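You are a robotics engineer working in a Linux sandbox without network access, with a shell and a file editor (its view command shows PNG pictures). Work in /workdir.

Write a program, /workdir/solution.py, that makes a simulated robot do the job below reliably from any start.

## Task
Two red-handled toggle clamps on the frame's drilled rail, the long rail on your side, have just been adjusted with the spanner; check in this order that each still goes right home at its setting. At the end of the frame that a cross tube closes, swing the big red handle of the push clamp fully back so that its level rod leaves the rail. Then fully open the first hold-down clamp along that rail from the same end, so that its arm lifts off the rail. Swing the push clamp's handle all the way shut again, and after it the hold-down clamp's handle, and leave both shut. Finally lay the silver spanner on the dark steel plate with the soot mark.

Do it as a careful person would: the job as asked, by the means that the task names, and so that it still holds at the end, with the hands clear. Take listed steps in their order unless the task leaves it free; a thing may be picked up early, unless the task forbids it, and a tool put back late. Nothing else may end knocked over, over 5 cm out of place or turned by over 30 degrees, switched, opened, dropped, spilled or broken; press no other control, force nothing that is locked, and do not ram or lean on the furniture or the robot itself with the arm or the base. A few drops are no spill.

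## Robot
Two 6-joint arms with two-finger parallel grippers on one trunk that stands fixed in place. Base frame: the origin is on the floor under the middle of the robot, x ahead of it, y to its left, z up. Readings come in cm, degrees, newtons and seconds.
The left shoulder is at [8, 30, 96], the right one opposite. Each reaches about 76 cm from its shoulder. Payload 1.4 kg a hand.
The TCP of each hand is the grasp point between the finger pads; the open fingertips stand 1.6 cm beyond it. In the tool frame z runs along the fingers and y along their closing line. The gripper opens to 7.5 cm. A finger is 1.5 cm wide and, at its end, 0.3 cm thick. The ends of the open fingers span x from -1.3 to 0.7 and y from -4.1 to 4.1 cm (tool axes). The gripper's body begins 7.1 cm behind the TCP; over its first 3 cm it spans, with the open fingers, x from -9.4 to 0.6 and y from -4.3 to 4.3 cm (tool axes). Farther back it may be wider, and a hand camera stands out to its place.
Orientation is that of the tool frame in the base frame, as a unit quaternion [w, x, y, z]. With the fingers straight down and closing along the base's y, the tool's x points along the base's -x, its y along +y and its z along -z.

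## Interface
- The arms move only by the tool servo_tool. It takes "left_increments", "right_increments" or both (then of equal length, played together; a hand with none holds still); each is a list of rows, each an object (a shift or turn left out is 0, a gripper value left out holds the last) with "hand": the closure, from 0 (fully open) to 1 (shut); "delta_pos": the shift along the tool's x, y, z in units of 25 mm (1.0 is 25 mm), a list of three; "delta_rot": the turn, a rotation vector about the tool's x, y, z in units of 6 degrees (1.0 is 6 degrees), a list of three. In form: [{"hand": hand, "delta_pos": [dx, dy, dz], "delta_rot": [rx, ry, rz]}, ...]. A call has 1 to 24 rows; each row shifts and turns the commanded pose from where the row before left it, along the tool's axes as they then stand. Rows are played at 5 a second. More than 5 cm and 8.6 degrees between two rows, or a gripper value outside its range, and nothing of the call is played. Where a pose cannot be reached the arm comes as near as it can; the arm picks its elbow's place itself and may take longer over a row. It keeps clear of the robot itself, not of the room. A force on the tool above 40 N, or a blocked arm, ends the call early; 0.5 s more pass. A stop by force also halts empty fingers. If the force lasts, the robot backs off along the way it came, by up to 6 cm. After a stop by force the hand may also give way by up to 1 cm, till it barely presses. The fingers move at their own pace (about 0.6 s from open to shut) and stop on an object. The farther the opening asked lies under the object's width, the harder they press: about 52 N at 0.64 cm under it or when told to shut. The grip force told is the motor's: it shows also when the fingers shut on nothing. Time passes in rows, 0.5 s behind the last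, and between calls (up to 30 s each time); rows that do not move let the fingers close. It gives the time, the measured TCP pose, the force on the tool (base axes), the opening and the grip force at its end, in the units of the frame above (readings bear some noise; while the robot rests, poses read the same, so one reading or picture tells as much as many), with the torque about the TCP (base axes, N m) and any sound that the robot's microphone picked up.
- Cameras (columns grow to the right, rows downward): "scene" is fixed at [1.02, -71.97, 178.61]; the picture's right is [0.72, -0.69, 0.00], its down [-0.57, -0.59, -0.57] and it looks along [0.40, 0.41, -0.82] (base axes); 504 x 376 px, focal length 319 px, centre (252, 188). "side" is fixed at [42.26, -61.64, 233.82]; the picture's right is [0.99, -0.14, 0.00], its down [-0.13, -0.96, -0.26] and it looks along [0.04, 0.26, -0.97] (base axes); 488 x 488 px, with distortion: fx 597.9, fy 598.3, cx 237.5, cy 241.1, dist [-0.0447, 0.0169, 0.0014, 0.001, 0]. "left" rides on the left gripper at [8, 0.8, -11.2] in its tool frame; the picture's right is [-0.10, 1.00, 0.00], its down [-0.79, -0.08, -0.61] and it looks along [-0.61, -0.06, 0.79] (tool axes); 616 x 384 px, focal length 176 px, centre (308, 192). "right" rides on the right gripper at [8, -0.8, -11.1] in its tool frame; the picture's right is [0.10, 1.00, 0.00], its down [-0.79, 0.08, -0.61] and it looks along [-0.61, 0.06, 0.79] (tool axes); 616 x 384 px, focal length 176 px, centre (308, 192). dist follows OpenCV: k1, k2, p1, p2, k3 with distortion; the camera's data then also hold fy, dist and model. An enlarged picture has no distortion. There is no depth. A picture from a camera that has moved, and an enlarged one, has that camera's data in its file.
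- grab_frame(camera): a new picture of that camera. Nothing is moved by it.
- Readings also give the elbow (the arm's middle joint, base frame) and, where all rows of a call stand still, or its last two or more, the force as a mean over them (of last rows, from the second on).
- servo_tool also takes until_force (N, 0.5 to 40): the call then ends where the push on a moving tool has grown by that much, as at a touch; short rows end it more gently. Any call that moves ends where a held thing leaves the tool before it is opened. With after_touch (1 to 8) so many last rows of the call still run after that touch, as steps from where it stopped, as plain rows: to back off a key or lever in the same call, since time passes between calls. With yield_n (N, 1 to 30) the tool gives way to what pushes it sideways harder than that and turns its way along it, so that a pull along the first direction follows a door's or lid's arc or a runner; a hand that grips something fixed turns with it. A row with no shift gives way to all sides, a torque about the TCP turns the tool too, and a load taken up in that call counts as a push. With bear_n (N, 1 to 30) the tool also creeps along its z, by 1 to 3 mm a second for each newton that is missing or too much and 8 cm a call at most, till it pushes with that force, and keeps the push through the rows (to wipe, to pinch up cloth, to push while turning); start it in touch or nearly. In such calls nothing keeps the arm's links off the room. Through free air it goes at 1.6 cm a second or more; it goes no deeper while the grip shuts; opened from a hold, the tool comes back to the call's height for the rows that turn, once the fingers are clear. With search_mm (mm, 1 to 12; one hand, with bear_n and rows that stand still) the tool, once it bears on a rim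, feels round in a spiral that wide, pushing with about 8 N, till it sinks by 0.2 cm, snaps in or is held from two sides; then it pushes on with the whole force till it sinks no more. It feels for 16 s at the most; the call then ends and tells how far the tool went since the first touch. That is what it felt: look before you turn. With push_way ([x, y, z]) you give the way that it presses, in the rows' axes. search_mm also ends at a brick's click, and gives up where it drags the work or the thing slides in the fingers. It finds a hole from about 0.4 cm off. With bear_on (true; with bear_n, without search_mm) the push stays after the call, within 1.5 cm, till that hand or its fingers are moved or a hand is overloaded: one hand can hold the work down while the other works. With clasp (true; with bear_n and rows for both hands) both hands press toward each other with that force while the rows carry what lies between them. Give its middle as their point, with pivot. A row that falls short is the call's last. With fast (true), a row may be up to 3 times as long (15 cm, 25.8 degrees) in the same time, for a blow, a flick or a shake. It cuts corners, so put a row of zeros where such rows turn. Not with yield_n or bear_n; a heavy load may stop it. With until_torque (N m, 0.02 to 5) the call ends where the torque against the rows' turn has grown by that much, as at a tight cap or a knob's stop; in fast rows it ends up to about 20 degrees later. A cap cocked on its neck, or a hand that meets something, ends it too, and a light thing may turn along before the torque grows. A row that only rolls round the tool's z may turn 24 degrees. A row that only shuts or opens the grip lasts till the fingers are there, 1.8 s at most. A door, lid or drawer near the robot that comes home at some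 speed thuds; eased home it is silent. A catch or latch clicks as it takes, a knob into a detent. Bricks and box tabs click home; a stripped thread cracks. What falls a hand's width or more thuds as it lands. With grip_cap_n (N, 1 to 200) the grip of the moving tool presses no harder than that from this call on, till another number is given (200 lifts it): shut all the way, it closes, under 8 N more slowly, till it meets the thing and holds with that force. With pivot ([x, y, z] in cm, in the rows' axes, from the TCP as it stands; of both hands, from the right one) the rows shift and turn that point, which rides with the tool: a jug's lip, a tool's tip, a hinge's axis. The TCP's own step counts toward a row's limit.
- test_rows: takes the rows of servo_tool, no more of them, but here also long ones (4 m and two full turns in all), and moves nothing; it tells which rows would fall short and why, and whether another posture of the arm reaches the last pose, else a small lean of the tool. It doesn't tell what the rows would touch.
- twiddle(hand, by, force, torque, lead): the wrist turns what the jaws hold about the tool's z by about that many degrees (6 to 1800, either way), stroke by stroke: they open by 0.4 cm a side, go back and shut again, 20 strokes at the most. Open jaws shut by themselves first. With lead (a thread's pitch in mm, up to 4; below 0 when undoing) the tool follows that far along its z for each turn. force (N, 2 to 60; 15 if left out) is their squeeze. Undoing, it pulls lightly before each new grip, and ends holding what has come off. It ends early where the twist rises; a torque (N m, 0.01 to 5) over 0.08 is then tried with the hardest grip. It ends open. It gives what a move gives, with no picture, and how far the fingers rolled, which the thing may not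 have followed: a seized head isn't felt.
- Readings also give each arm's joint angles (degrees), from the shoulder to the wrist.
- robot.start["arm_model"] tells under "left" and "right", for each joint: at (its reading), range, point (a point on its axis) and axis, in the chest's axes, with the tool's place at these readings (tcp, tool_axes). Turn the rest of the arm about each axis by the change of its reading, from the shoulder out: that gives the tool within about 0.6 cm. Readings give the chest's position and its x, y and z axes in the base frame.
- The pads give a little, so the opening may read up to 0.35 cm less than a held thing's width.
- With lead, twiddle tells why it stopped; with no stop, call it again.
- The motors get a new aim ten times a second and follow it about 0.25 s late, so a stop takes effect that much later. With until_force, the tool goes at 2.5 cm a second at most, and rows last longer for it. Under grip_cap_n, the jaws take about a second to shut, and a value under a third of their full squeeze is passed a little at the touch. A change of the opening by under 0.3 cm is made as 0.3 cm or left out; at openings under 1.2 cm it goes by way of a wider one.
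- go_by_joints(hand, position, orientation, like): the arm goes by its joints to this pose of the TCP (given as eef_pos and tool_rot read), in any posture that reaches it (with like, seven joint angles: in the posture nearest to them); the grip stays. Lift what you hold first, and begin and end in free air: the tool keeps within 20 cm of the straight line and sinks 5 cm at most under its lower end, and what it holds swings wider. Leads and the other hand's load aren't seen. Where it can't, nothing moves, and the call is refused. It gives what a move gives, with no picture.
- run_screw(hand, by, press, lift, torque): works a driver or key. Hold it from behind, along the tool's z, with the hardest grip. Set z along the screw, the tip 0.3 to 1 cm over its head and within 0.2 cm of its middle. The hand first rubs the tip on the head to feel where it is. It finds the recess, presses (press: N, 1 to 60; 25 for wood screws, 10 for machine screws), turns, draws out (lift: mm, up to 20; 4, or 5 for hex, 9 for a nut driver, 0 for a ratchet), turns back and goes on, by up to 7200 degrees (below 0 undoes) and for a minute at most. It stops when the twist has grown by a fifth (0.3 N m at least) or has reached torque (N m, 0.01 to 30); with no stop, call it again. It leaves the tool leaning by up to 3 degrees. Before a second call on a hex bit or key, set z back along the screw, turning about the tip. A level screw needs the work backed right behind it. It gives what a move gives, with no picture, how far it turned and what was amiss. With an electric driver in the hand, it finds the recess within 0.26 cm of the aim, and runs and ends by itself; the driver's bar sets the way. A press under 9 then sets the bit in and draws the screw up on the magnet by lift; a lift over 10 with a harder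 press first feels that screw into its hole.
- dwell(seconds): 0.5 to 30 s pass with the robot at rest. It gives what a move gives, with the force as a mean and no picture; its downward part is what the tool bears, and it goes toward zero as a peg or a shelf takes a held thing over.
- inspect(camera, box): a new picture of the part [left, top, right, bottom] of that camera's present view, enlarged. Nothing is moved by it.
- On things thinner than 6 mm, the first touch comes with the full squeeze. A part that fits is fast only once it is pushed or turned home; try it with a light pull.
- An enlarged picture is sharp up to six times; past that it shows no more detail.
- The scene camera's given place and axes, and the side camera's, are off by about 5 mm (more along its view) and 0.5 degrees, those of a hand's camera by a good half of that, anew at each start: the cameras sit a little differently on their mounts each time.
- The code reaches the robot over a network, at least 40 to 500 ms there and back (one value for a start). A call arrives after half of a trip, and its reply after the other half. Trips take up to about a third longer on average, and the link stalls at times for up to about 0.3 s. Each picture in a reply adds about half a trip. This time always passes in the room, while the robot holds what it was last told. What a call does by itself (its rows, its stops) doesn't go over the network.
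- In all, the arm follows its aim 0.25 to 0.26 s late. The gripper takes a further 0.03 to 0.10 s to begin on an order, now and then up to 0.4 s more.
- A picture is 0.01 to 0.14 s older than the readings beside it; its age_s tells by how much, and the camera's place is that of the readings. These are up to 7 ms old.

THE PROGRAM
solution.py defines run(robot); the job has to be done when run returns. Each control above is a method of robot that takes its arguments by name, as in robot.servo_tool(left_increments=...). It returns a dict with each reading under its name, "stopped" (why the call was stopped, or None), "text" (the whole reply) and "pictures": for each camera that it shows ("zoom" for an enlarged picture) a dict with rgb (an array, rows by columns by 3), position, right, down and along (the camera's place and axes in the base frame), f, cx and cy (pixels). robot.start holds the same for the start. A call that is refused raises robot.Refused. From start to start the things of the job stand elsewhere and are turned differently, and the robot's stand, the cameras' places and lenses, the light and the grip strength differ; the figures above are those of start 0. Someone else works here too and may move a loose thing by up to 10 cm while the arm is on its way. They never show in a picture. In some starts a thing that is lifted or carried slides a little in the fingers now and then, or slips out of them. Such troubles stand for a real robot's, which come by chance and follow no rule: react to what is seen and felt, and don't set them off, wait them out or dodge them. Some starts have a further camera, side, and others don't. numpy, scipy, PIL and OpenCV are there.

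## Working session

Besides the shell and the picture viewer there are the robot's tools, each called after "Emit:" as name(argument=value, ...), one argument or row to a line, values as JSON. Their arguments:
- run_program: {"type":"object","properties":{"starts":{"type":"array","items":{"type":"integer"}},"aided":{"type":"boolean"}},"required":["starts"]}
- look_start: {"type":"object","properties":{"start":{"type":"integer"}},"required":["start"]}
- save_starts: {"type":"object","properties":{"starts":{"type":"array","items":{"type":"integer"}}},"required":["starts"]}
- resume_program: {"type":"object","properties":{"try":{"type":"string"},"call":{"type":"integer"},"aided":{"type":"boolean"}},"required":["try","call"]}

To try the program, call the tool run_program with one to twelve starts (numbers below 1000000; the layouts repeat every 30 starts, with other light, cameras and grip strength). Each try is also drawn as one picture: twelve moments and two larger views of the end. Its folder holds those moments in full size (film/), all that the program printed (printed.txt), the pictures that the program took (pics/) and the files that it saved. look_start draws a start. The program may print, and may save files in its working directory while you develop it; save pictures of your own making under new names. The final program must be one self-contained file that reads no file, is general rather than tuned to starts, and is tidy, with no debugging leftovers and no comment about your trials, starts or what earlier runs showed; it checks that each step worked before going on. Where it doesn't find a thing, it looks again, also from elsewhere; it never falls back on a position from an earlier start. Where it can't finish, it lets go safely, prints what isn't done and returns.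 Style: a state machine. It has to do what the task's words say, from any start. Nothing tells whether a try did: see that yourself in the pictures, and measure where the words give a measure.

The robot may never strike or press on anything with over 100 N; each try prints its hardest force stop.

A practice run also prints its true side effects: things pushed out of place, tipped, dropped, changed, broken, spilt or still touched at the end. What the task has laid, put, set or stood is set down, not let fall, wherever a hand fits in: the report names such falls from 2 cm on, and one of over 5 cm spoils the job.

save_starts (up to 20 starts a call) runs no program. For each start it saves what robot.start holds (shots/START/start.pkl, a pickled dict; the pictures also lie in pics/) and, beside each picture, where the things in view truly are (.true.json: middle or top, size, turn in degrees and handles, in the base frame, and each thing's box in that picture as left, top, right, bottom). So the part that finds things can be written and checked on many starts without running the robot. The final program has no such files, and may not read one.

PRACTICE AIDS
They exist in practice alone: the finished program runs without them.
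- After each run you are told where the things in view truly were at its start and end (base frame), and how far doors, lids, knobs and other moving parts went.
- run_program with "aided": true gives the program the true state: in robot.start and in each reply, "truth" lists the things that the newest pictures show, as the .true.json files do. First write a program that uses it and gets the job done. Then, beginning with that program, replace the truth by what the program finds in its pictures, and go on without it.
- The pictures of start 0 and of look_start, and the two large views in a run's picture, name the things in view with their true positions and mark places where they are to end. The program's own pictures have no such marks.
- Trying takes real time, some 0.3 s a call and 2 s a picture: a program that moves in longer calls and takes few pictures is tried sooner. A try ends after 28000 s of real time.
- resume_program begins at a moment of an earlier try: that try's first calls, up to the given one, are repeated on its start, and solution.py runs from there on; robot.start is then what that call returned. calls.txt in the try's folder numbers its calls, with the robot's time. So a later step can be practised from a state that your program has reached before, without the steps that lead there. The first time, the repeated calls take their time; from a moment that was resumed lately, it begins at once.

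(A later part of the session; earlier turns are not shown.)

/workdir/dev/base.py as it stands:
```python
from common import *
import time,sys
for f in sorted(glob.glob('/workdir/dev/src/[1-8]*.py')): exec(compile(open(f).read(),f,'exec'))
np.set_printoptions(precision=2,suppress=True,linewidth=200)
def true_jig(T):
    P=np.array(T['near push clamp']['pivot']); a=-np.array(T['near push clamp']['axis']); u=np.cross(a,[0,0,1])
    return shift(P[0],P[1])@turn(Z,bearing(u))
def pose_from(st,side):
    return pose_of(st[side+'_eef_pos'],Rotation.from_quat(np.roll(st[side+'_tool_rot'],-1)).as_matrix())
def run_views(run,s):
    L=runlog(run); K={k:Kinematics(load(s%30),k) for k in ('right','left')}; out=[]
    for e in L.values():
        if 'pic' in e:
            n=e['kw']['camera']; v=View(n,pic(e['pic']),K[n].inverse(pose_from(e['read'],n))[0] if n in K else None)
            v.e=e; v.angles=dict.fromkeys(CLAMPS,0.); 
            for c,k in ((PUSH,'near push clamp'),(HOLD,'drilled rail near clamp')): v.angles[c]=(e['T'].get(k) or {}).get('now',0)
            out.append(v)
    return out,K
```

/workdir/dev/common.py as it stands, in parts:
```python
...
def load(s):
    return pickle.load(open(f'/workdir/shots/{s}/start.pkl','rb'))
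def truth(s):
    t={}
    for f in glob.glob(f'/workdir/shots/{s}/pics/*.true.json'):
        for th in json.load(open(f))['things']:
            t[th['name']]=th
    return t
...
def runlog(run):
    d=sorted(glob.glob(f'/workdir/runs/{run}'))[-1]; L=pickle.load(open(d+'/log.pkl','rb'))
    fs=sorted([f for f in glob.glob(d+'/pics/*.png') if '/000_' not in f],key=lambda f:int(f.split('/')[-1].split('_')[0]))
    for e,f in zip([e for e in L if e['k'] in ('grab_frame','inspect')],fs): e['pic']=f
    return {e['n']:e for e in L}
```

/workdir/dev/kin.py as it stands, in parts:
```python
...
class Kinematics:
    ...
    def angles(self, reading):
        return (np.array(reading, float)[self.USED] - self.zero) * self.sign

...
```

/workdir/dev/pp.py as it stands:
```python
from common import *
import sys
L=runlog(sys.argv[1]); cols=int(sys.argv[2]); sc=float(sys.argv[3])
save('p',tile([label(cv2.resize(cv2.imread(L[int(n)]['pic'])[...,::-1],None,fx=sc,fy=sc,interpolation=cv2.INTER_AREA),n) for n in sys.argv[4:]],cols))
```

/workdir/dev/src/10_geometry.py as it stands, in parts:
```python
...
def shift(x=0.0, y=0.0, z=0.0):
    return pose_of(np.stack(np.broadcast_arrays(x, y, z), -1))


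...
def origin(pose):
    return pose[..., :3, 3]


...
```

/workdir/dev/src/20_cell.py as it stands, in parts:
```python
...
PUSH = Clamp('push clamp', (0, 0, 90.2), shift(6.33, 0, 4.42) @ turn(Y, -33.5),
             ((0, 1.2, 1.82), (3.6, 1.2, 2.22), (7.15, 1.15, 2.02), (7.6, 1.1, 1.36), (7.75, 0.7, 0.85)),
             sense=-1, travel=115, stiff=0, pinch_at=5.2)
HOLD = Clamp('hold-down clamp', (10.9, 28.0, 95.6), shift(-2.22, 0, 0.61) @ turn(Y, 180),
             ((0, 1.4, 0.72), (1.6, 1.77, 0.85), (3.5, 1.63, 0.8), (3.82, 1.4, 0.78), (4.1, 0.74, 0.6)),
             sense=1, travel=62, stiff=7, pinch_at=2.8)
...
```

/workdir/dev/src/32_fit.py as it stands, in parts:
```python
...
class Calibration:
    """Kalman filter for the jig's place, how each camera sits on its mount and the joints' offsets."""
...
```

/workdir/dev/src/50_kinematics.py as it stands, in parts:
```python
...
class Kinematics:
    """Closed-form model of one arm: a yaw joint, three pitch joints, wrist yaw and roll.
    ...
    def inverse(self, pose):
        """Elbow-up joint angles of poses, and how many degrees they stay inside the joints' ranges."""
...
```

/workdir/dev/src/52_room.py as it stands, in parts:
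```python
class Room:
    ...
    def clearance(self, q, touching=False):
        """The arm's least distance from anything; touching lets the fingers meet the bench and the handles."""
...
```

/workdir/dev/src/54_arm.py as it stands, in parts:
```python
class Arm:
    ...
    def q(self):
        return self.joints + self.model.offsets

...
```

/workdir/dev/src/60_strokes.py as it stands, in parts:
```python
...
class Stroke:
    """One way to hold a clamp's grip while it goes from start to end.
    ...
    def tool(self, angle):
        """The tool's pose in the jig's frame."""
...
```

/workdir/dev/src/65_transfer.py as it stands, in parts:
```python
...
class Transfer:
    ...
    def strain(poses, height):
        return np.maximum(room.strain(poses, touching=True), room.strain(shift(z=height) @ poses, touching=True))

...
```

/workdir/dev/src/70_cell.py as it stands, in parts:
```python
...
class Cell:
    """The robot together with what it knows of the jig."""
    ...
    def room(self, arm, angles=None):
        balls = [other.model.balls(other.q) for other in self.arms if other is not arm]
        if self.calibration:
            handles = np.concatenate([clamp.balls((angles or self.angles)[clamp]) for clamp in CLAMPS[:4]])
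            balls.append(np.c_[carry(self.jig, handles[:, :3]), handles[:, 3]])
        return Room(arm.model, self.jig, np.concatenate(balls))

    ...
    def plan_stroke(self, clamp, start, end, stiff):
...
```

```bash
cd /workdir; ls runs/015_start25 runs/015_start25/film; cd dev; python3 - <<'E'
from base import *
L=runlog('015_start25'); st=load(25)
K={k:Kinematics(st,k) for k in ('right','left')}
for k in K: print(k,st[k+'_joint angles'],st[k+'_eef_pos'],K[k].inverse(pose_from(st,k))[0], K[k].ranges)
for n,e in L.items():
    r=e['read']
    print(n,e['k'],r['right_eef_pos'],K['right'].inverse(pose_from(r,'right'))[0].round(0),r['right_wrist_force'],r['left_eef_pos'])
    if e['text']: print('     ',[l for l in e['text'].split('\n') if 'reach' in l or 'stop' in l])
E
```

```text
runs/015_start25:
calls.txt
film
film.png
log.pkl
pics
printed.txt
solution.py

runs/015_start25/film:
00_0s.png
01_5s.png
02_10s.png
03_10s.png
04_17s.png
05_23s.png
06_29s.png
07_34s.png
08_39s.png
09_39s.png
10_45s.png
11_46s.png
right [0.5, -51.2, 0.0, 163.7, 27.8, 91.1, -15.7] [24.45, -31.34, 87.56] [  0.57 -51.2  163.66  27.78   1.16 -15.61] [[-147.    -87.     21.78  -87.    -87.   -117.  ]
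 [ 172.    117.    174.     87.     87.    117.  ]]
left [0.6, -51.9, 0.0, 164.2, 28.8, 91.2, -15.0] [23.95, 31.29, 87.18] [ -0.76 -51.77 164.2   28.7   -1.33  14.94] [[-172.    -87.     21.77  -87.    -87.   -117.  ]
 [ 147.    117.    174.     87.     87.    117.  ]]
1 servo_tool [24.44, -31.33, 87.54] [  0. -51. 164.  28.   1. -16.] [-0.2, 0.0, -0.2] [23.96, 31.28, 87.19]
      ["right hand out of reach, approached as far as the arm can: row 1 (row 1: the arm would meet the robot's body; short by 3.8 cm and 0.0 degrees)"]
2 servo_tool [24.44, -31.33, 87.54] [  0. -51. 164.  28.   1. -16.] [-0.1, 0.6, -0.2] [23.96, 31.27, 87.19]
      ["left hand out of reach, approached as far as the arm can: row 1 (row 1: the arm would meet the robot's body; short by 3.9 cm and 0.0 degrees)"]
3 servo_tool [24.63, -31.35, 87.2] [  0. -51. 164.  26.   1. -16.] [-0.1, 0.3, 1.8] [23.96, 31.27, 87.2]
      ["right hand out of reach, approached as far as the arm can: row 1 (row 1: the arm would meet the robot's body; short by 4.0 cm and 2.0 degrees)"]
4 servo_tool [28.63, -30.0, 88.31] [  5. -35. 157.  19.   4. -12.] [-4.1, -1.0, -1.4] [23.96, 31.27, 87.2]
5 servo_tool [28.64, -29.99, 88.3] [  5. -35. 157.  19.   4. -12.] [-1.7, -1.6, -1.1] [23.96, 31.26, 87.19]
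      ["left hand out of reach, approached as far as the arm can: row 1 (row 1: the arm would meet the robot's body; short by 3.0 cm and 1.0 degrees)"]
6 servo_tool [28.64, -29.99, 88.3] [  5. -35. 157.  19.   4. -12.] [-2.0, -1.4, -1.6] [24.06, 31.21, 87.04]
      ["left hand out of reach, approached as far as the arm can: row 1 (row 1: the arm would meet the robot's body; short by 1.3 cm and 0.0 degrees)"]
7 inspect [28.64, -29.99, 88.3] [  5. -35. 157.  19.   4. -12.] [-2.0, -1.4, -1.6] [24.06, 31.21, 87.04]
8 inspect [28.64, -29.99, 88.3] [  5. -35. 157.  19.   4. -12.] [-2.0, -1.4, -1.6] [24.06, 31.21, 87.04]
9 servo_tool [28.68, -29.96, 88.34] [  5. -35. 157.  19.   4. -12.] [0.5, -0.3, -1.0] [24.07, 31.2, 87.06]
10 servo_tool [25.82, -32.04, 82.08] [  1. -29. 169.   5.   3. -20.] [0.0, 1.4, 2.6] [24.08, 31.2, 87.07]
      ["right hand out of reach, approached as far as the arm can: row 3 (row 3: the arm would meet the robot's body; short by 3.9 cm and 4.0 degrees)"]
11 servo_tool [25.81, -32.04, 82.07] [  1. -29. 169.   5.   3. -20.] [-0.9, 1.1, 2.4] [24.09, 31.2, 87.07]
      ["right hand out of reach, approached as far as the arm can: row 1 (row 1: the arm would meet the robot's body; short by 1.3 cm and 3.0 degrees)"]
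12 grab_frame [25.81, -32.04, 82.07] [  1. -29. 169.   5.   3. -20.] [-0.9, 1.1, 2.4] [24.09, 31.2, 87.07]
13 servo_tool [25.44, -31.68, 81.87] [  3. -29. 169.   6.   4. -19.] [2.4, -1.2, 0.1] [24.09, 31.2, 87.08]
      ["right hand out of reach, approached as far as the arm can: row 1 (row 1: the arm would meet the robot's body; short by 3.7 cm and 6.0 degrees)"]
14 servo_tool [25.49, -7.8, 78.5] [ 62.  34. 113.  39.  31.  26.] [-1.8, -2.4, 1.9] [24.12, 31.21, 87.11]
      ["right hand out of reach, approached as far as the arm can: row 19 (row 19: the arm would meet the robot's body; short by 1.8 cm and 0.0 degrees)"]
15 grab_frame [25.49, -7.8, 78.5] [ 62.  34. 113.  39.  31.  26.] [-1.8, -2.4, 1.9] [24.12, 31.21, 87.11]
16 servo_tool [21.3, -8.46, 77.46] [ 67.  33. 117.  39.  27.  30.] [0.8, 0.0, -1.2] [24.12, 31.21, 87.13]
      ["right hand out of reach, approached as far as the arm can: row 2 (row 2: the arm would meet the robot's body; short by 3.9 cm and 4.0 degrees)"]
17 servo_tool [41.57, -25.76, 101.96] [  2. -13. 117.  37. -25. -76.] [0.1, 0.5, 1.9] [24.15, 31.2, 87.15]
18 grab_frame [41.57, -25.76, 101.96] [  2. -13. 117.  37. -25. -76.] [0.1, 0.5, 1.9] [24.15, 31.2, 87.15]
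19 servo_tool [32.7, -12.55, 90.2] [ 43. -12. 144.   5.  18.  -5.] [-2.1, -1.1, 1.5] [24.17, 31.17, 87.19]
20 servo_tool [37.75, 2.94, 84.48] [ 38.  25. 136. -41.  -9.  51.] [-1.6, -1.3, 2.2] [24.19, 31.17, 87.21]
21 grab_frame [37.75, 2.94, 84.48] [ 38.  25. 136. -41.  -9.  51.] [-1.6, -1.3, 2.2] [24.19, 31.17, 87.21]
22 servo_tool [31.99, -1.0, 78.53] [ 44.  26. 149. -47.   2.  50.] [1.5, 0.7, 2.1] [24.19, 31.17, 87.22]
      ["right hand out of reach, approached as far as the arm can: row 3 (row 3: the arm would meet the robot's body; short by 3.3 cm and 4.0 degrees)"]
23 servo_tool [35.82, -5.26, 71.96] [ 32.  45. 145. -61.  -7.  43.] [-2.1, 0.0, 2.7] [24.2, 31.17, 87.23]
24 grab_frame [35.82, -5.26, 71.96] [ 32.  45. 145. -61.  -7.  43.] [-2.1, 0.0, 2.7] [24.2, 31.17, 87.23]
25 servo_tool [31.75, -5.39, 69.19] [ 40.  51. 150. -68.   5.  51.] [1.6, 0.4, 1.9] [24.2, 31.17, 87.23]
      ["right hand out of reach, approached as far as the arm can: row 2 (row 2: the arm would meet the robot's body; short by 3.5 cm and 5.0 degrees)"]
26 servo_tool [42.01, 1.87, 75.27] [ 26.  53. 106. -20. -46.  24.] [-3.0, -0.9, 3.5] [24.23, 31.19, 87.23]
27 servo_tool [41.64, 1.85, 74.93] [ 22.  63. 102. -36. -64.  35.] [0.5, -1.1, 1.0] [24.21, 31.2, 87.24]
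      ['stops so far: 1, the hardest at 50 N', 'stopped in row 6 (right hand): the force on the tool passed its limit at 50 N (the readings are from after the stop); the commanded pose is now the measured one']
```

View /workdir/runs/015_start25/film.png

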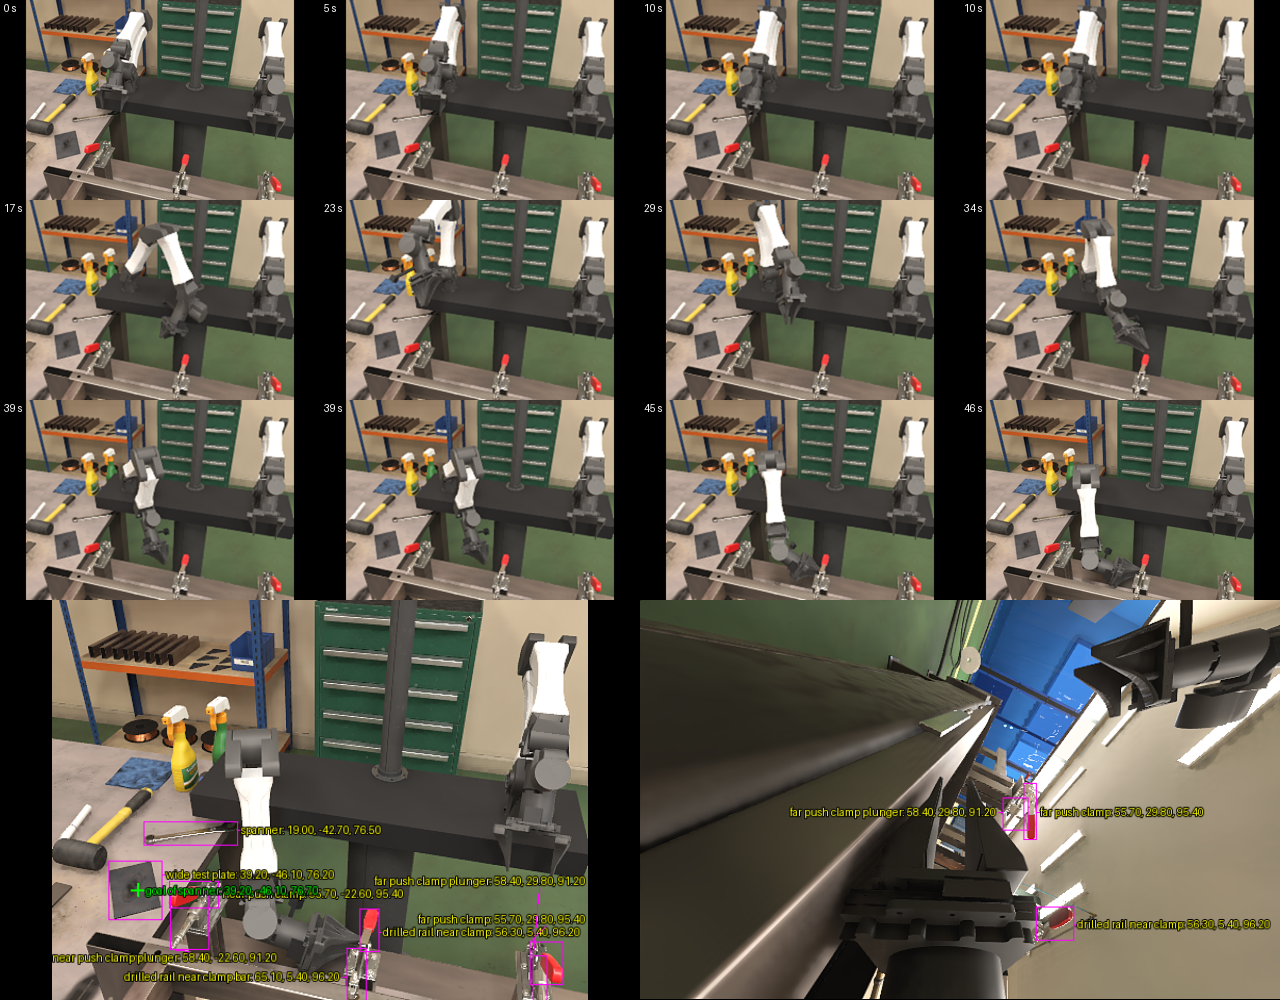

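```bash
cd /workdir/dev; python3 - <<'E'
from base import *
for s in range(30):
    st=load(s); 
    a,b=st['right_eef_pos'],st['left_eef_pos']
    if abs(a[0]-39.7)>1 or abs(b[0]-39.7)>1 or abs(a[2]-88.5)>1 or abs(b[2]-88.5)>1: print(s,a,st['right_joint angles'],b,st['left_joint angles'])
for s in (35,41,51,55,56):
    st=load(s); print(s,st['right_eef_pos'],st['right_joint angles'],st['left_eef_pos'],st['left_joint angles'])
L=runlog('015_start25'); print(L[1]['text']); print(L[10]['text'])
E
head -5 /workdir/runs/015_start25/calls.txt | cut -c1-400
```

```text
11 [18.74, -62.54, 88.18] [-62.0, 24.7, 0.0, 97.1, 58.7, 90.5, -61.9] [39.81, 30.26, 88.57] [-0.2, 26.7, 0.0, 93.2, 59.9, 90.4, -0.3]
21 [39.83, -29.87, 88.44] [0.0, 26.8, 0.0, 93.2, 59.7, 89.5, -0.2] [30.85, 29.84, 88.48] [0.1, 7.9, 0.0, 118.2, 53.2, 89.5, -0.3]
25 [24.45, -31.34, 87.56] [0.5, -51.2, 0.0, 163.7, 27.8, 91.1, -15.7] [23.95, 31.29, 87.18] [0.6, -51.9, 0.0, 164.2, 28.8, 91.2, -15.0]
26 [39.78, -30.03, 88.56] [0.1, 26.6, 0.0, 93.3, 59.9, 90.4, -0.2] [30.86, 29.87, 88.64] [0.3, 7.7, 0.0, 118.0, 53.5, 90.0, -0.3]
35 [39.78, -30.29, 88.44] [-0.2, 26.8, 0.0, 93.3, 59.7, 90.4, -0.3] [38.58, 21.95, 88.63] [12.2, 26.3, 0.0, 93.6, 60.3, 89.8, 11.7]
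41 [18.73, -62.54, 88.21] [-62.0, 24.7, 0.0, 97.1, 58.8, 90.5, -61.9] [39.8, 29.77, 88.62] [0.2, 26.6, 0.0, 93.0, 60.1, 89.7, -0.3]
51 [39.8, -29.82, 88.44] [0.1, 26.7, 0.0, 93.3, 59.7, 89.5, -0.2] [30.83, 30.0, 88.54] [0.3, 7.8, 0.0, 118.2, 53.3, 90.4, -0.3]
55 [24.44, -31.35, 87.53] [0.5, -51.2, 0.0, 163.7, 27.8, 91.1, -15.7] [23.94, 31.34, 87.19] [0.6, -51.9, 0.0, 164.2, 28.8, 91.2, -15.0]
56 [39.73, -29.88, 88.46] [0.0, 26.7, 0.0, 93.3, 59.8, 89.6, -0.2] [30.82, 29.74, 88.54] [0.3, 7.8, 0.0, 118.2, 53.3, 89.6, -0.3]
time_s: 0.8
left_eef_pos: [23.96, 31.28, 87.19]
left_tool_rot: [0.329, 0.125, 0.935, 0.051]
left_wrist_force: [0.4, 0.1, -0.4]
left_wrist_torque: [0.0, 0.02, 0.01]
left_grip_width: 7.5
left_grasp_force: 0.0
left_joint angles: [0.6, -51.9, 0.0, 164.2, 28.8, 91.2, -15.0]
left_elbow: [-12.81, 30.2, 112.3]
right_eef_pos: [24.44, -31.33, 87.54]
right_tool_rot: [0.335, -0.13, 0.932, -0.053]
right_wrist_force: [-0.2, 0.0, -0.2]
right_wrist_torque: [-0.02, 0.0, 0.04]
right_grip_width: 7.5
right_grasp_force: 0.0
right_joint angles: [0.5, -51.1, 0.0, 163.7, 27.8, 91.1, -15.7]
right_elbow: [-12.59, -30.23, 112.6]
right hand out of reach, approached as far as the arm can: row 1 (row 1: the arm would meet the robot's body; short by 3.8 cm and 0.0 degrees)
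right joints allow a turn about the tool's z of: [0.0, -70.0]
chest position: [-0.02, 0.01, 95.99]
chest axes: [[1.0, 0.0, 0.0], [0.0, 1.0, 0.0], [0.0, 0.0, 1.0]]
time_s: 10.2
left_eef_pos: [24.08, 31.2, 87.07]
left_tool_rot: [0.324, 0.126, 0.936, 0.051]
left_wrist_force: [-1.3, 2.5, -2.3]
left_wrist_torque: [-0.01, 0.01, -0.04]
left_grip_width: 7.5
left_grasp_force: 0.0
left_joint angles: [1.0, -50.3, 0.0, 163.9, 28.1, 91.3, -14.8]
left_elbow: [-12.3, 30.27, 112.9]
right_eef_pos: [25.82, -32.04, 82.08]
right_tool_rot: [0.289, -0.169, 0.94, -0.073]
right_wrist_force: [0.0, 1.4, 2.6]
right_wrist_torque: [0.03, 0.07, -0.06]
right_grip_width: 2.0
right_grasp_force: 0.0
right_joint angles: [0.8, -28.6, 0.0, 168.9, 5.1, 92.7, -20.4]
right_elbow: [-4.6, -30.1, 119.19]
right hand out of reach, approached as far as the arm can: row 3 (row 3: the arm would meet the robot's body; short by 3.9 cm and 4.0 degrees)
right joints allow a turn about the tool's z of: [0.0, -50.0]
chest position: [-0.02, 0.01, 95.99]
chest axes: [[1.0, 0.0, 0.0], [0.0, 1.0, 0.0], [0.0, 0.0, 1.0]]
1 0.8 s servo_tool
2 1.7 s servo_tool
3 2.6 s servo_tool
4 4.2 s servo_tool
5 5.2 s servo_tool
```

```bash
cd /workdir/dev; cat tp.py; cat tt.py
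```

```text
from base import *
class R:
    def __init__(s,st): s.start=st
seen=set()
for s in range(30):
    J=true_jig(truth(s)); key=tuple(origin(J))
    if key in seen: continue
    seen.add(key); c=Cell(R(load(s))); c.jig=J; t=time.time()
    for a in c.arms: a.q=np.array([0,-35,110,45,0,0.])
    out=[]
    for cl,a,b,st in ((PUSH,0,115,0),(HOLD,0,18,1),(HOLD,16,62,0),(PUSH,115,0,0),(HOLD,62,0,0),(HOLD,7,-10,1)):
        c.angles[cl]=a
        try: arm,k=c.plan_stroke(cl,a,b,st)
        except Setback as e: out.append('FAIL'); continue
        an=np.linspace(a,max(b,0),6); q,room=arm.model.inverse(J@k.tool(an)); clr=min(c.room(arm,{**c.angles,cl:x}).clearance(y,True) for x,y in zip(an,q))
        out.append(f'{arm.side[0]} h{k.heading} r{k.roll} {k.pitches or ""} room {room.min():.0f} clr {clr:.1f}'); c.angles[cl]=max(b,0)
    print(s,key[:2],' | '.join(out),round(time.time()-t,1))
from base import *
class R:
    def __init__(s,st): s.start=st
def P(t,z): return shift(*t['centre'][:2],z)@turn(Z,t['yaw'])
def desc(room,t,pl):
    if t is None: return 'NONE'
    g=t.grip; lean=np.degrees(np.arccos(-g[2,2]))*np.sign(-g[2,0]); tip=origin(g@shift(.2,0,1.6)); q,r=room.model.inverse(t.way@g)
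    pts=carry(t.way[2:],SPANNER_SPINE); free=np.minimum(room.distance(pts),box_distance(pts,ROBOT_BOXES)).min()
    return f'c{t.cost:.2f} lean {lean:.0f} off {abs(tip[0]):.0f} short {norm(origin(t.way[-1]-pl)):.0f} skew {abs(wrap(2*(bearing(t.way[-1][:3,0])-bearing(pl[:3,0]))))/2:.0f} turn {wrap(np.diff(bearing(t.way[:,:3,0]))).sum():.0f} room {r.min():.0f} clr {room.clearance(q,True).min():.1f} sp {free:.1f} draw {norm(origin(t.way[1]-t.way[0])):.0f}'
t0=time.time()
for s in range(30):
    T=truth(s); c=Cell(R(load(s))); c.calibration=Calibration(true_jig(T),[],{}); c.arms[1].joints=np.array([0,-35,110,45,0,0.]); room=c.room(c.arms[0])
    sp,pl=P(T['spanner'],76),P(T['wide test plate'],76.4); t=onto_plate(room,sp,pl); o=desc(room,t,pl)
    if t is None or t.cost>1.6:
        m=onto_open_bench(room,sp,pl); o+='\n     via '+desc(room,m,pl)+' | '+desc(room,onto_plate(room,m.way[-1],pl),pl)
    print(s,o)
print(time.time()-t0)
```

View /workdir/runs/015_start26/film.png

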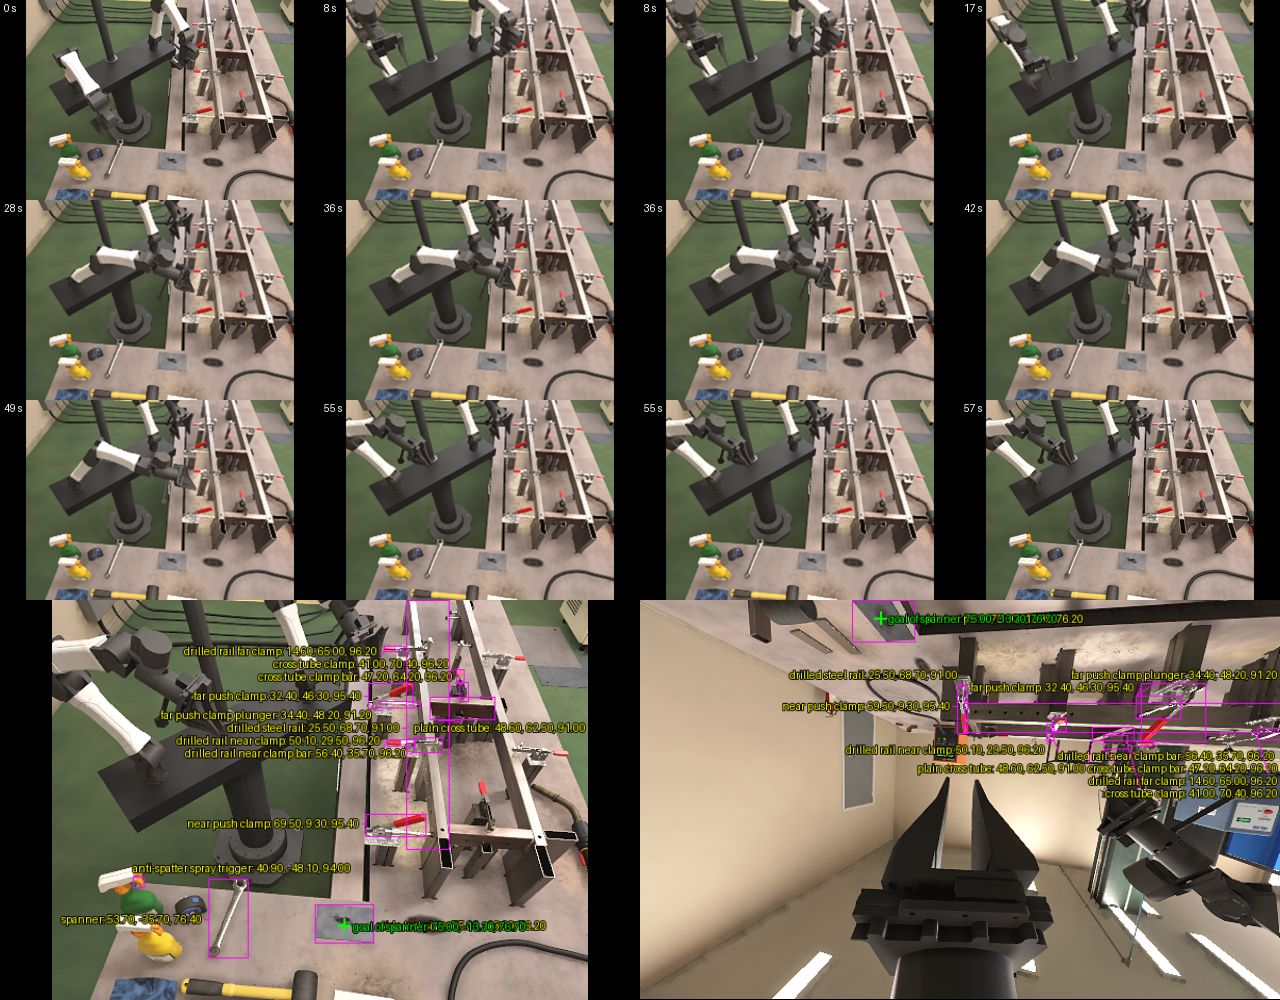

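```bash
cd /workdir/dev; cat > tp.py <<'E'
from base import *
class R:
    def __init__(s,st): s.start=st
seen=set()
for s in [int(a) for a in sys.argv[1:]] or range(30):
    J=true_jig(truth(s)); key=tuple(origin(J).round(0))
    if key in seen: continue
    seen.add(key); c=Cell(R(load(s))); c.calibration=Calibration(J,[],{}); t=time.time(); c.calibrated={c.arms[0]}
    for a in c.arms: a.joints=np.array([0,-35,110,45,0,0.])
    out=[]
    for cl,a,b,st in ((PUSH,0,115,0),(HOLD,0,18,1),(HOLD,16,62,0),(PUSH,115,0,0),(HOLD,62,0,0),(HOLD,7,-10,1)):
        c.angles[cl]=a
        try: arm,k=c.plan_stroke(cl,a,b,st)
        except Setback as e: out.append('FAIL'); continue
        an=np.linspace(a,max(k.end,0),6); q,room=arm.model.inverse(J@k.tool(an)); clr=min(c.room(arm,{**c.angles,cl:x}).clearance(y,True) for x,y in zip(an,q))
        out.append(f'{arm.side[0]} h{k.heading} r{k.roll} {k.pitches or ""} {room.min():.0f}/{clr:.1f}'); c.angles[cl]=max(b,0)
    print(s,np.array(key[:2]),' | '.join(out),round(time.time()-t,1))
E
python3 tp.py
```

```text
0 [ 58. -33.] r h0 r0 (30, 30) 42/2.5 | r h0 r90  19/0.7 | r h0 r0 (20, 20) 36/2.4 | r h0 r0 (30, 30) 42/2.5 | r h0 r0 (20, 20) 36/2.4 | r h0 r90  24/0.7 0.5
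1 [ 58. -28.] r h0 r0 (30, 30) 42/2.5 | r h0 r-90  27/0.7 | r h0 r0 (20, 20) 18/2.4 | r h0 r0 (30, 30) 42/2.5 | r h0 r0 (20, 20) 18/2.4 | r h0 r-90  27/0.7 0.5
3 [ 53. -28.] r h0 r0 (30, 30) 33/2.5 | r h0 r-90  27/0.7 | r h0 r0 (30, 30) 21/2.4 | r h0 r0 (30, 30) 33/2.5 | r h0 r0 (30, 30) 21/2.4 | r h0 r-90  27/0.7 0.6
4 [ 53. -33.] r h0 r0 (30, 30) 33/2.5 | r h0 r-90  27/0.7 | r h0 r0 (30, 30) 39/2.4 | r h0 r0 (30, 30) 33/2.5 | r h0 r0 (30, 30) 39/2.4 | r h0 r-90  27/0.7 0.6
5 [57.  4.] r h0 r0 (20, 20) 10/1.1 | r h0 r-90  27/0.7 | l h0 r0 (40, 40) 44/2.4 | r h0 r0 (20, 20) 10/1.1 | l h0 r0 (40, 40) 44/2.4 | r h0 r-90  27/0.7 0.5
7 [ 48. -28.] r h0 r0 (30, 30) 25/2.5 | r h0 r-90  27/0.7 | r h0 r0 (40, 40) 19/2.4 | r h0 r0 (30, 30) 25/2.5 | r h0 r0 (40, 40) 19/2.4 | r h0 r-90  27/0.7 0.6
11 [ 48. -33.] r h0 r0 (30, 30) 25/2.5 | r h0 r-90  25/0.7 | r h0 r0 (40, 40) 38/2.4 | r h0 r0 (30, 30) 25/2.5 | r h0 r0 (40, 40) 38/2.4 | r h0 r-90  25/0.7 0.6
21 [64.  4.] FAIL | r h0 r90  25/0.7 | l h0 r0 (40, 40) 46/2.4 | FAIL | l h0 r0 (40, 40) 46/2.4 | r h0 r-90  27/0.7 0.4
25 [ 48. -23.] r h0 r0 (30, 30) 27/2.5 | r h0 r-90  27/0.7 | r h0 r0 (30, 30) 24/2.4 | r h0 r0 (30, 30) 27/2.5 | r h0 r0 (30, 30) 24/2.4 | r h0 r-90  27/0.7 0.6
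```

```bash
cd /workdir/dev; cat > t21.py <<'E'
from base import *
class R:
    def __init__(s,st): s.start=st
s=21
J=true_jig(truth(s)); c=Cell(R(load(s))); c.calibration=Calibration(J,[],{}); print(origin(J))
for a in c.arms: a.joints=np.array([0,-35,110,45,0,0.])
print(c.arms[0].model.base,c.arms[0].model.links)
an=np.linspace(0,115,6); res=[]
for arm in c.arms:
  rooms=[c.room(arm,{**c.angles,PUSH:x}) for x in an]
  for at in (1.5,2.5,3.5,5.2):
    S=[Stroke(PUSH,0,115,at,h,r) for h in range(-140,141,10) for r in (-90,90)]+[Stroke(PUSH,0,115,at,h,0,(p,q)) for h in (-20,-10,0,10) for p in (-10,0,10,20) for q in (0,10,20,30,40)]
    tools=J@np.array([k.tool(an) for k in S]); q,room=arm.model.inverse(tools)
    clr=np.array([r.clearance(q[:,i],True) for i,r in enumerate(rooms)]).T
    st=np.array([r.strain(tools[:,i],True) for i,r in enumerate(rooms)]+[rooms[i].strain(tools[:,i]@shift(z=-6),True) for i in (0,-1)]).T
    cost=st.max(1)+st.mean(1)
    for kind in (0,1):
      idx=[i for i in np.argsort(cost) if bool(S[i].roll)==kind][:3]
      for i in idx:
        if cost[i]<6: print(arm.side,at,S[i].heading,S[i].roll,S[i].pitches,round(cost[i],2),'room',room[i].round(0),'clr',clr[i].round(1),st[i,-2:])
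E
python3 t21.py
```

```text
[64.2  4.   0. ]
[  6.01 -29.98  91.91] [array([ 2.  , -0.  ,  4.09]), array([ 0. ,  0. , 26.4]), array([-6. , -0. , 24.5]), array([-0.  , -0.  ,  7.41]), array([ 4.41, -0.  , 16.63])]
right 1.5 -20 0 (10, 0) 1.25 room [15. 35. 52. 51. 40. 28.] clr [ 2.1  3.8  3.8  2.9  1.2 -0.1] [0. 0.]
right 1.5 -20 0 (0, 0) 1.27 room [29. 43. 50. 44. 36. 28.] clr [ 1.6  3.7  3.9  3.1  1.4 -0.1] [0.06 0.  ]
right 1.5 -20 0 (-10, 0) 1.41 room [32. 41. 39. 37. 33. 28.] clr [-0.1  2.7  4.   3.3  1.6 -0.1] [0.43 0.  ]
right 2.5 -20 0 (0, 0) 0.86 room [22. 39. 52. 45. 37. 28.] clr [0.9 3.5 3.9 3.1 1.6 0.5] [0. 0.]
right 2.5 -10 0 (0, 0) 1.05 room [23. 39. 52. 45. 37. 28.] clr [0.8 3.6 3.9 3.  1.5 0.2] [0. 0.]
right 2.5 -20 0 (0, 10) 1.07 room [22. 37. 52. 57. 53. 47.] clr [0.9 3.7 3.8 2.6 1.1 0.2] [0. 0.]
right 3.5 -20 0 (0, 0) 1.0 room [13. 35. 54. 47. 38. 28.] clr [0.3 3.  3.9 3.1 2.  1.2] [0. 0.]
right 3.5 -20 0 (0, 10) 1.02 room [13. 33. 50. 58. 53. 48.] clr [0.3 3.3 3.8 2.7 1.6 1.1] [0. 0.]
right 3.5 -20 0 (0, 20) 1.04 room [13. 31. 46. 60. 69. 67.] clr [0.3 3.6 3.7 2.4 1.4 1. ] [0. 0.]
right 5.2 -20 0 (-10, 40) 3.11 room [-1. 27. 39. 48. 53. 56.] clr [-0.9  2.1  3.6  2.9  2.6  2.7] [0.01 0.  ]
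right 5.2 -20 0 (-10, 30) 3.12 room [-1. 29. 45. 56. 65. 71.] clr [-0.9  1.8  3.7  3.1  2.6  2.6] [0.01 0.  ]
right 5.2 0 0 (-10, 40) 3.12 room [-11.  24.  36.  44.  50.  53.] clr [-2.7  2.4  3.6  2.9  2.5  2.6] [0.03 0.  ]
left 1.5 -20 0 (10, 0) 1.27 room [34. 31. 27. 23. 19. 16.] clr [ 2.1  3.8  3.8  2.9  1.2 -0.1] [0.   0.15]
left 1.5 -20 0 (0, 0) 1.28 room [32. 30. 26. 22. 19. 16.] clr [ 1.6  3.7  3.9  3.1  1.4 -0.1] [0.06 0.15]
left 1.5 -20 0 (20, 0) 1.28 room [14. 24. 29. 24. 19. 16.] clr [ 2.   4.   3.6  2.5  1.1 -0.1] [0.   0.15]
left 1.5 80 90 None 1.54 room [36. 46. 56. 61. 50. 36.] clr [-0.2  3.1  3.1  3.1  3.1  3.1] [1.25 0.  ]
left 1.5 110 90 None 2.06 room [22. 15. 10.  6.  5.  8.] clr [-0.6  2.4  3.8  3.8  3.8  3.8] [0.62 1.36]
left 1.5 70 90 None 2.39 room [ 8. 27. 44. 60. 65. 46.] clr [-0.1  2.5  2.5  2.5  2.5  2.5] [1.97 0.  ]
left 2.5 -20 0 (10, 0) 0.84 room [32. 32. 27. 23. 18. 15.] clr [2.2 3.9 3.8 2.8 1.5 0.5] [0.   0.19]
left 2.5 -20 0 (20, 0) 0.86 room [ 9. 21. 30. 24. 19. 15.] clr [2.5 3.9 3.6 2.5 1.4 0.5] [0.   0.19]
left 2.5 -20 0 (0, 0) 0.89 room [33. 30. 26. 22. 18. 15.] clr [0.9 3.5 3.9 3.1 1.6 0.5] [0.   0.19]
left 2.5 110 90 None 1.82 room [24. 17. 11.  7.  6.  8.] clr [-0.2  1.9  3.9  3.9  3.9  3.9] [0.64 1.29]
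left 2.5 80 90 None 2.22 room [32. 44. 55. 62. 51. 37.] clr [0.4 3.2 3.2 3.2 3.2 3.2] [1.89 0.  ]
left 2.5 70 90 None 3.03 room [-9. 23. 42. 58. 67. 47.] clr [0.2 2.5 2.5 2.5 2.5 2.5] [1.65 0.  ]
left 3.5 -20 0 (10, 0) 0.47 room [30. 32. 28. 22. 18. 14.] clr [1.5 3.8 3.8 2.8 1.9 1.2] [0.   0.25]
left 3.5 -20 0 (10, 10) 0.53 room [30. 31. 29. 25. 21. 18.] clr [1.5 3.9 3.7 2.5 1.6 1.1] [0.   0.04]
left 3.5 -20 0 (10, 20) 0.57 room [30. 27. 24. 21. 20. 21.] clr [1.5 3.9 3.5 2.2 1.3 1. ] [0. 0.]
left 3.5 110 90 None 2.12 room [25. 19. 13.  9.  7.  9.] clr [-0.7  1.5  3.8  3.8  3.8  3.8] [1.09 1.22]
left 3.5 80 90 None 3.09 room [28. 41. 55. 64. 53. 37.] clr [0.3 3.1 3.1 3.1 3.1 3.1] [2.65 0.  ]
left 3.5 90 90 None 3.49 room [44. 51. 49. 45. 37. 27.] clr [0.3 3.7 3.7 3.7 3.7 3.7] [3.01 0.  ]
left 5.2 -20 0 (10, 10) 0.76 room [26. 26. 28. 24. 20. 16.] clr [0.6 3.8 3.6 3.1 2.8 2.6] [0.   0.08]
left 5.2 -20 0 (10, 20) 0.78 room [26. 22. 18. 15. 14. 15.] clr [0.6 3.9 3.5 3.  2.7 2.6] [0.   0.25]
left 5.2 -20 0 (10, 0) 0.79 room [26. 30. 28. 22. 17. 13.] clr [0.6 3.5 3.7 3.3 2.9 2.7] [0.   0.35]
left 5.2 90 90 None 2.25 room [38. 50. 53. 48. 40. 29.] clr [-0.1  3.6  3.6  3.6  3.6  3.6] [1.89 0.  ]
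left 5.2 110 90 None 3.12 room [28. 21. 16. 11.  9. 10.] clr [-0.5  1.2  3.8  3.8  3.8  3.8] [2.41 1.09]
left 5.2 120 90 None 4.41 room [19.  9.  1. -4. -5. -0.] clr [-0.7  1.8  1.8  1.8  1.8  1.8] [0.72 3.01]
```

```bash
cd /workdir/dev; python3 - <<'E'
from base import *
L=runlog('015_start2'); K=Kinematics(load(2),'right')
for n,e in L.items():
    if n>203:
        r=e['read']; t=e['T']['spanner']
        print(n,e['k'],e['kw'].get('camera',''),r['right_eef_pos'],K.inverse(pose_from(r,'right'))[0].round(0),r['right_grip_width'],t['centre'],t['yaw'])
E
```

```text
204 inspect scene [29.65, -16.11, 111.01] [ 29. -61. 150.   1.  -2.   2.] 3.46 [38.3, -52.0, 76.5] -168.0
205 inspect scene [29.65, -16.11, 111.01] [ 29. -61. 150.   1.  -2.   2.] 3.46 [38.3, -52.0, 76.5] -168.0
206 inspect scene [29.65, -16.11, 111.01] [ 29. -61. 150.   1.  -2.   2.] 3.46 [38.3, -52.0, 76.5] -168.0
207 inspect side [29.65, -16.11, 111.01] [ 29. -61. 150.   1.  -2.   2.] 3.46 [38.3, -52.0, 76.5] -168.0
208 inspect side [29.65, -16.11, 111.01] [ 29. -61. 150.   1.  -2.   2.] 3.46 [38.3, -52.0, 76.5] -168.0
209 servo_tool  [57.09, -45.94, 97.25] [-14.  27.  84.  24.   2. -40.] 3.46 [38.3, -52.0, 76.5] -168.0
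210 servo_tool  [57.32, -48.03, 95.46] [-16.  31.  81.  25.   2. -41.] 3.46 [38.3, -52.0, 76.5] -168.0
211 grab_frame right [57.32, -48.03, 95.46] [-16.  31.  81.  25.   2. -41.] 3.46 [38.3, -52.0, 76.5] -168.0
212 inspect right [57.32, -48.03, 95.46] [-16.  31.  81.  25.   2. -41.] 3.46 [38.3, -52.0, 76.5] -168.0
213 servo_tool  [41.02, -38.92, 113.68] [  -3.  -20.  107.   43.   11. -104.] 3.46 [38.3, -52.0, 76.5] -168.0
214 grab_frame right [41.02, -38.92, 113.68] [  -3.  -20.  107.   43.   11. -104.] 3.46 [38.3, -52.0, 76.5] -168.0
215 inspect right [41.02, -38.92, 113.68] [  -3.  -20.  107.   43.   11. -104.] 3.46 [38.3, -52.0, 76.5] -168.0
216 servo_tool  [41.0, -38.89, 113.68] [  -2.  -20.  107.   43.   11. -104.] 4.44 [38.3, -52.0, 76.5] -168.0
217 servo_tool  [40.37, -52.33, 83.82] [-27.  48.  70.  66.   6. -37.] 4.44 [38.3, -52.0, 76.5] -168.0
218 grab_frame right [40.37, -52.33, 83.82] [-27.  48.  70.  66.   6. -37.] 4.44 [38.3, -52.0, 76.5] -168.0
219 servo_tool  [40.39, -52.37, 79.04] [-27.  53.  73.  59.   6. -37.] 4.44 [38.3, -52.0, 76.5] -168.0
220 servo_tool  [40.46, -52.39, 78.74] [-27.  53.  73.  58.   6. -37.] 4.44 [38.3, -52.0, 76.5] -168.0
221 servo_tool  [40.53, -52.39, 78.43] [-27.  54.  73.  58.   6. -37.] 4.44 [38.3, -52.0, 76.5] -168.0
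222 servo_tool  [40.51, -52.46, 78.05] [-27.  54.  74.  57.   6. -37.] 4.44 [38.3, -52.0, 76.5] -168.0
223 servo_tool  [40.54, -52.52, 77.76] [-27.  54.  74.  57.   6. -37.] 4.44 [38.3, -52.0, 76.5] -168.0
224 servo_tool  [40.54, -52.53, 77.65] [-27.  54.  74.  57.   6. -37.] 4.44 [38.3, -52.0, 76.5] -168.0
225 servo_tool  [40.56, -52.54, 77.62] [-27.  55.  74.  57.   6. -37.] 4.44 [38.3, -52.0, 76.5] -168.0
226 servo_tool  [40.51, -52.19, 77.61] [-27.  54.  74.  57.   6. -37.] 1.65 [38.3, -51.9, 76.5] -167.0
227 servo_tool  [39.92, -52.17, 78.13] [-27.  54.  74.  59.   6. -37.] 1.65 [37.7, -52.0, 76.9] -168.0
228 servo_tool  [40.44, -52.4, 80.18] [-27.  52.  73.  60.   6. -37.] 1.65 [38.2, -52.3, 78.8] -167.0
229 grab_frame right [40.44, -52.4, 80.18] [-27.  52.  73.  60.   6. -37.] 1.65 [38.2, -52.3, 78.8] -167.0
230 servo_tool  [54.48, -47.73, 80.86] [-12.  67.  43.  69.   9. -76.] 1.65 [53.4, -49.7, 79.4] -114.0
231 servo_tool  [58.2, -47.1, 80.89] [-11.  69.  39.  67.  10. -96.] 1.65 [57.8, -49.3, 79.2] -93.0
232 grab_frame right [58.2, -47.1, 80.89] [-11.  69.  39.  67.  10. -96.] 1.65 [57.8, -49.3, 79.2] -93.0
233 servo_tool  [58.14, -47.12, 79.27] [-10.  69.  42.  64.  11. -97.] 1.65 [57.8, -49.3, 77.5] -92.0
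234 servo_tool  [58.25, -47.1, 79.58] [-10.  69.  41.  64.  11. -97.] 1.65 [58.0, -49.3, 77.9] -92.0
235 servo_tool  [58.56, -47.16, 80.05] [-10.  69.  41.  64.  11. -97.] 1.65 [58.3, -49.3, 78.3] -92.0
236 servo_tool  [58.61, -47.16, 80.03] [-10.  69.  40.  64.  11. -97.] 1.65 [58.3, -49.3, 78.3] -92.0
237 servo_tool  [58.65, -47.2, 79.74] [-10.  69.  41.  63.  11. -97.] 1.65 [58.4, -49.4, 78.0] -92.0
238 servo_tool  [58.69, -47.19, 79.46] [-10.  70.  41.  63.  11. -97.] 1.65 [58.4, -49.4, 77.8] -92.0
239 servo_tool  [58.74, -47.19, 79.42] [-10.  69.  42.  62.  10. -97.] 1.65 [58.5, -49.4, 77.8] -92.0
240 servo_tool  [58.9, -47.16, 79.3] [-10.  69.  42.  62.  11. -97.] 1.65 [58.7, -49.3, 77.7] -92.0
241 servo_tool  [58.87, -47.29, 79.4] [-10.  70.  41.  62.  11. -96.] 4.44 [58.4, -49.4, 76.8] -92.0
242 servo_tool  [58.86, -46.56, 86.75] [-10.  67.  29.  76.  11. -96.] 4.44 [58.4, -49.4, 76.8] -92.0
243 servo_tool  [54.65, -47.41, 101.11] [-18.  43.  39.  68.   1. -14.] 4.44 [58.4, -49.4, 76.8] -92.0
244 servo_tool  [55.26, -47.94, 113.24] [-28.  27.  50.  60. -10.  80.] 4.44 [58.4, -49.4, 76.8] -92.0
245 servo_tool  [55.17, -48.35, 114.38] [-29.  26.  52.  59. -12.  89.] 4.44 [58.4, -49.4, 76.8] -92.0
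246 grab_frame right [55.17, -48.35, 114.38] [-29.  26.  52.  59. -12.  89.] 4.44 [58.4, -49.4, 76.8] -92.0
247 inspect right [55.17, -48.35, 114.38] [-29.  26.  52.  59. -12.  89.] 4.44 [58.4, -49.4, 76.8] -92.0
248 servo_tool  [30.82, -43.8, 115.42] [-30. -35. 110.  42.  -2.   2.] 4.44 [58.4, -49.4, 76.8] -92.0
249 servo_tool  [30.82, -43.8, 115.41] [-30. -35. 110.  42.  -2.   2.] 4.44 [58.4, -49.4, 76.8] -92.0
250 inspect scene [30.82, -43.8, 115.41] [-30. -35. 110.  42.  -2.   2.] 4.44 [58.4, -49.4, 76.8] -92.0
251 inspect side [30.82, -43.8, 115.41] [-30. -35. 110.  42.  -2.   2.] 4.44 [58.4, -49.4, 76.8] -92.0
```

```bash
cd /workdir/dev; python3 pp.py 015_start2 2 1 218 229 232 246
```

```text
(no output)
```

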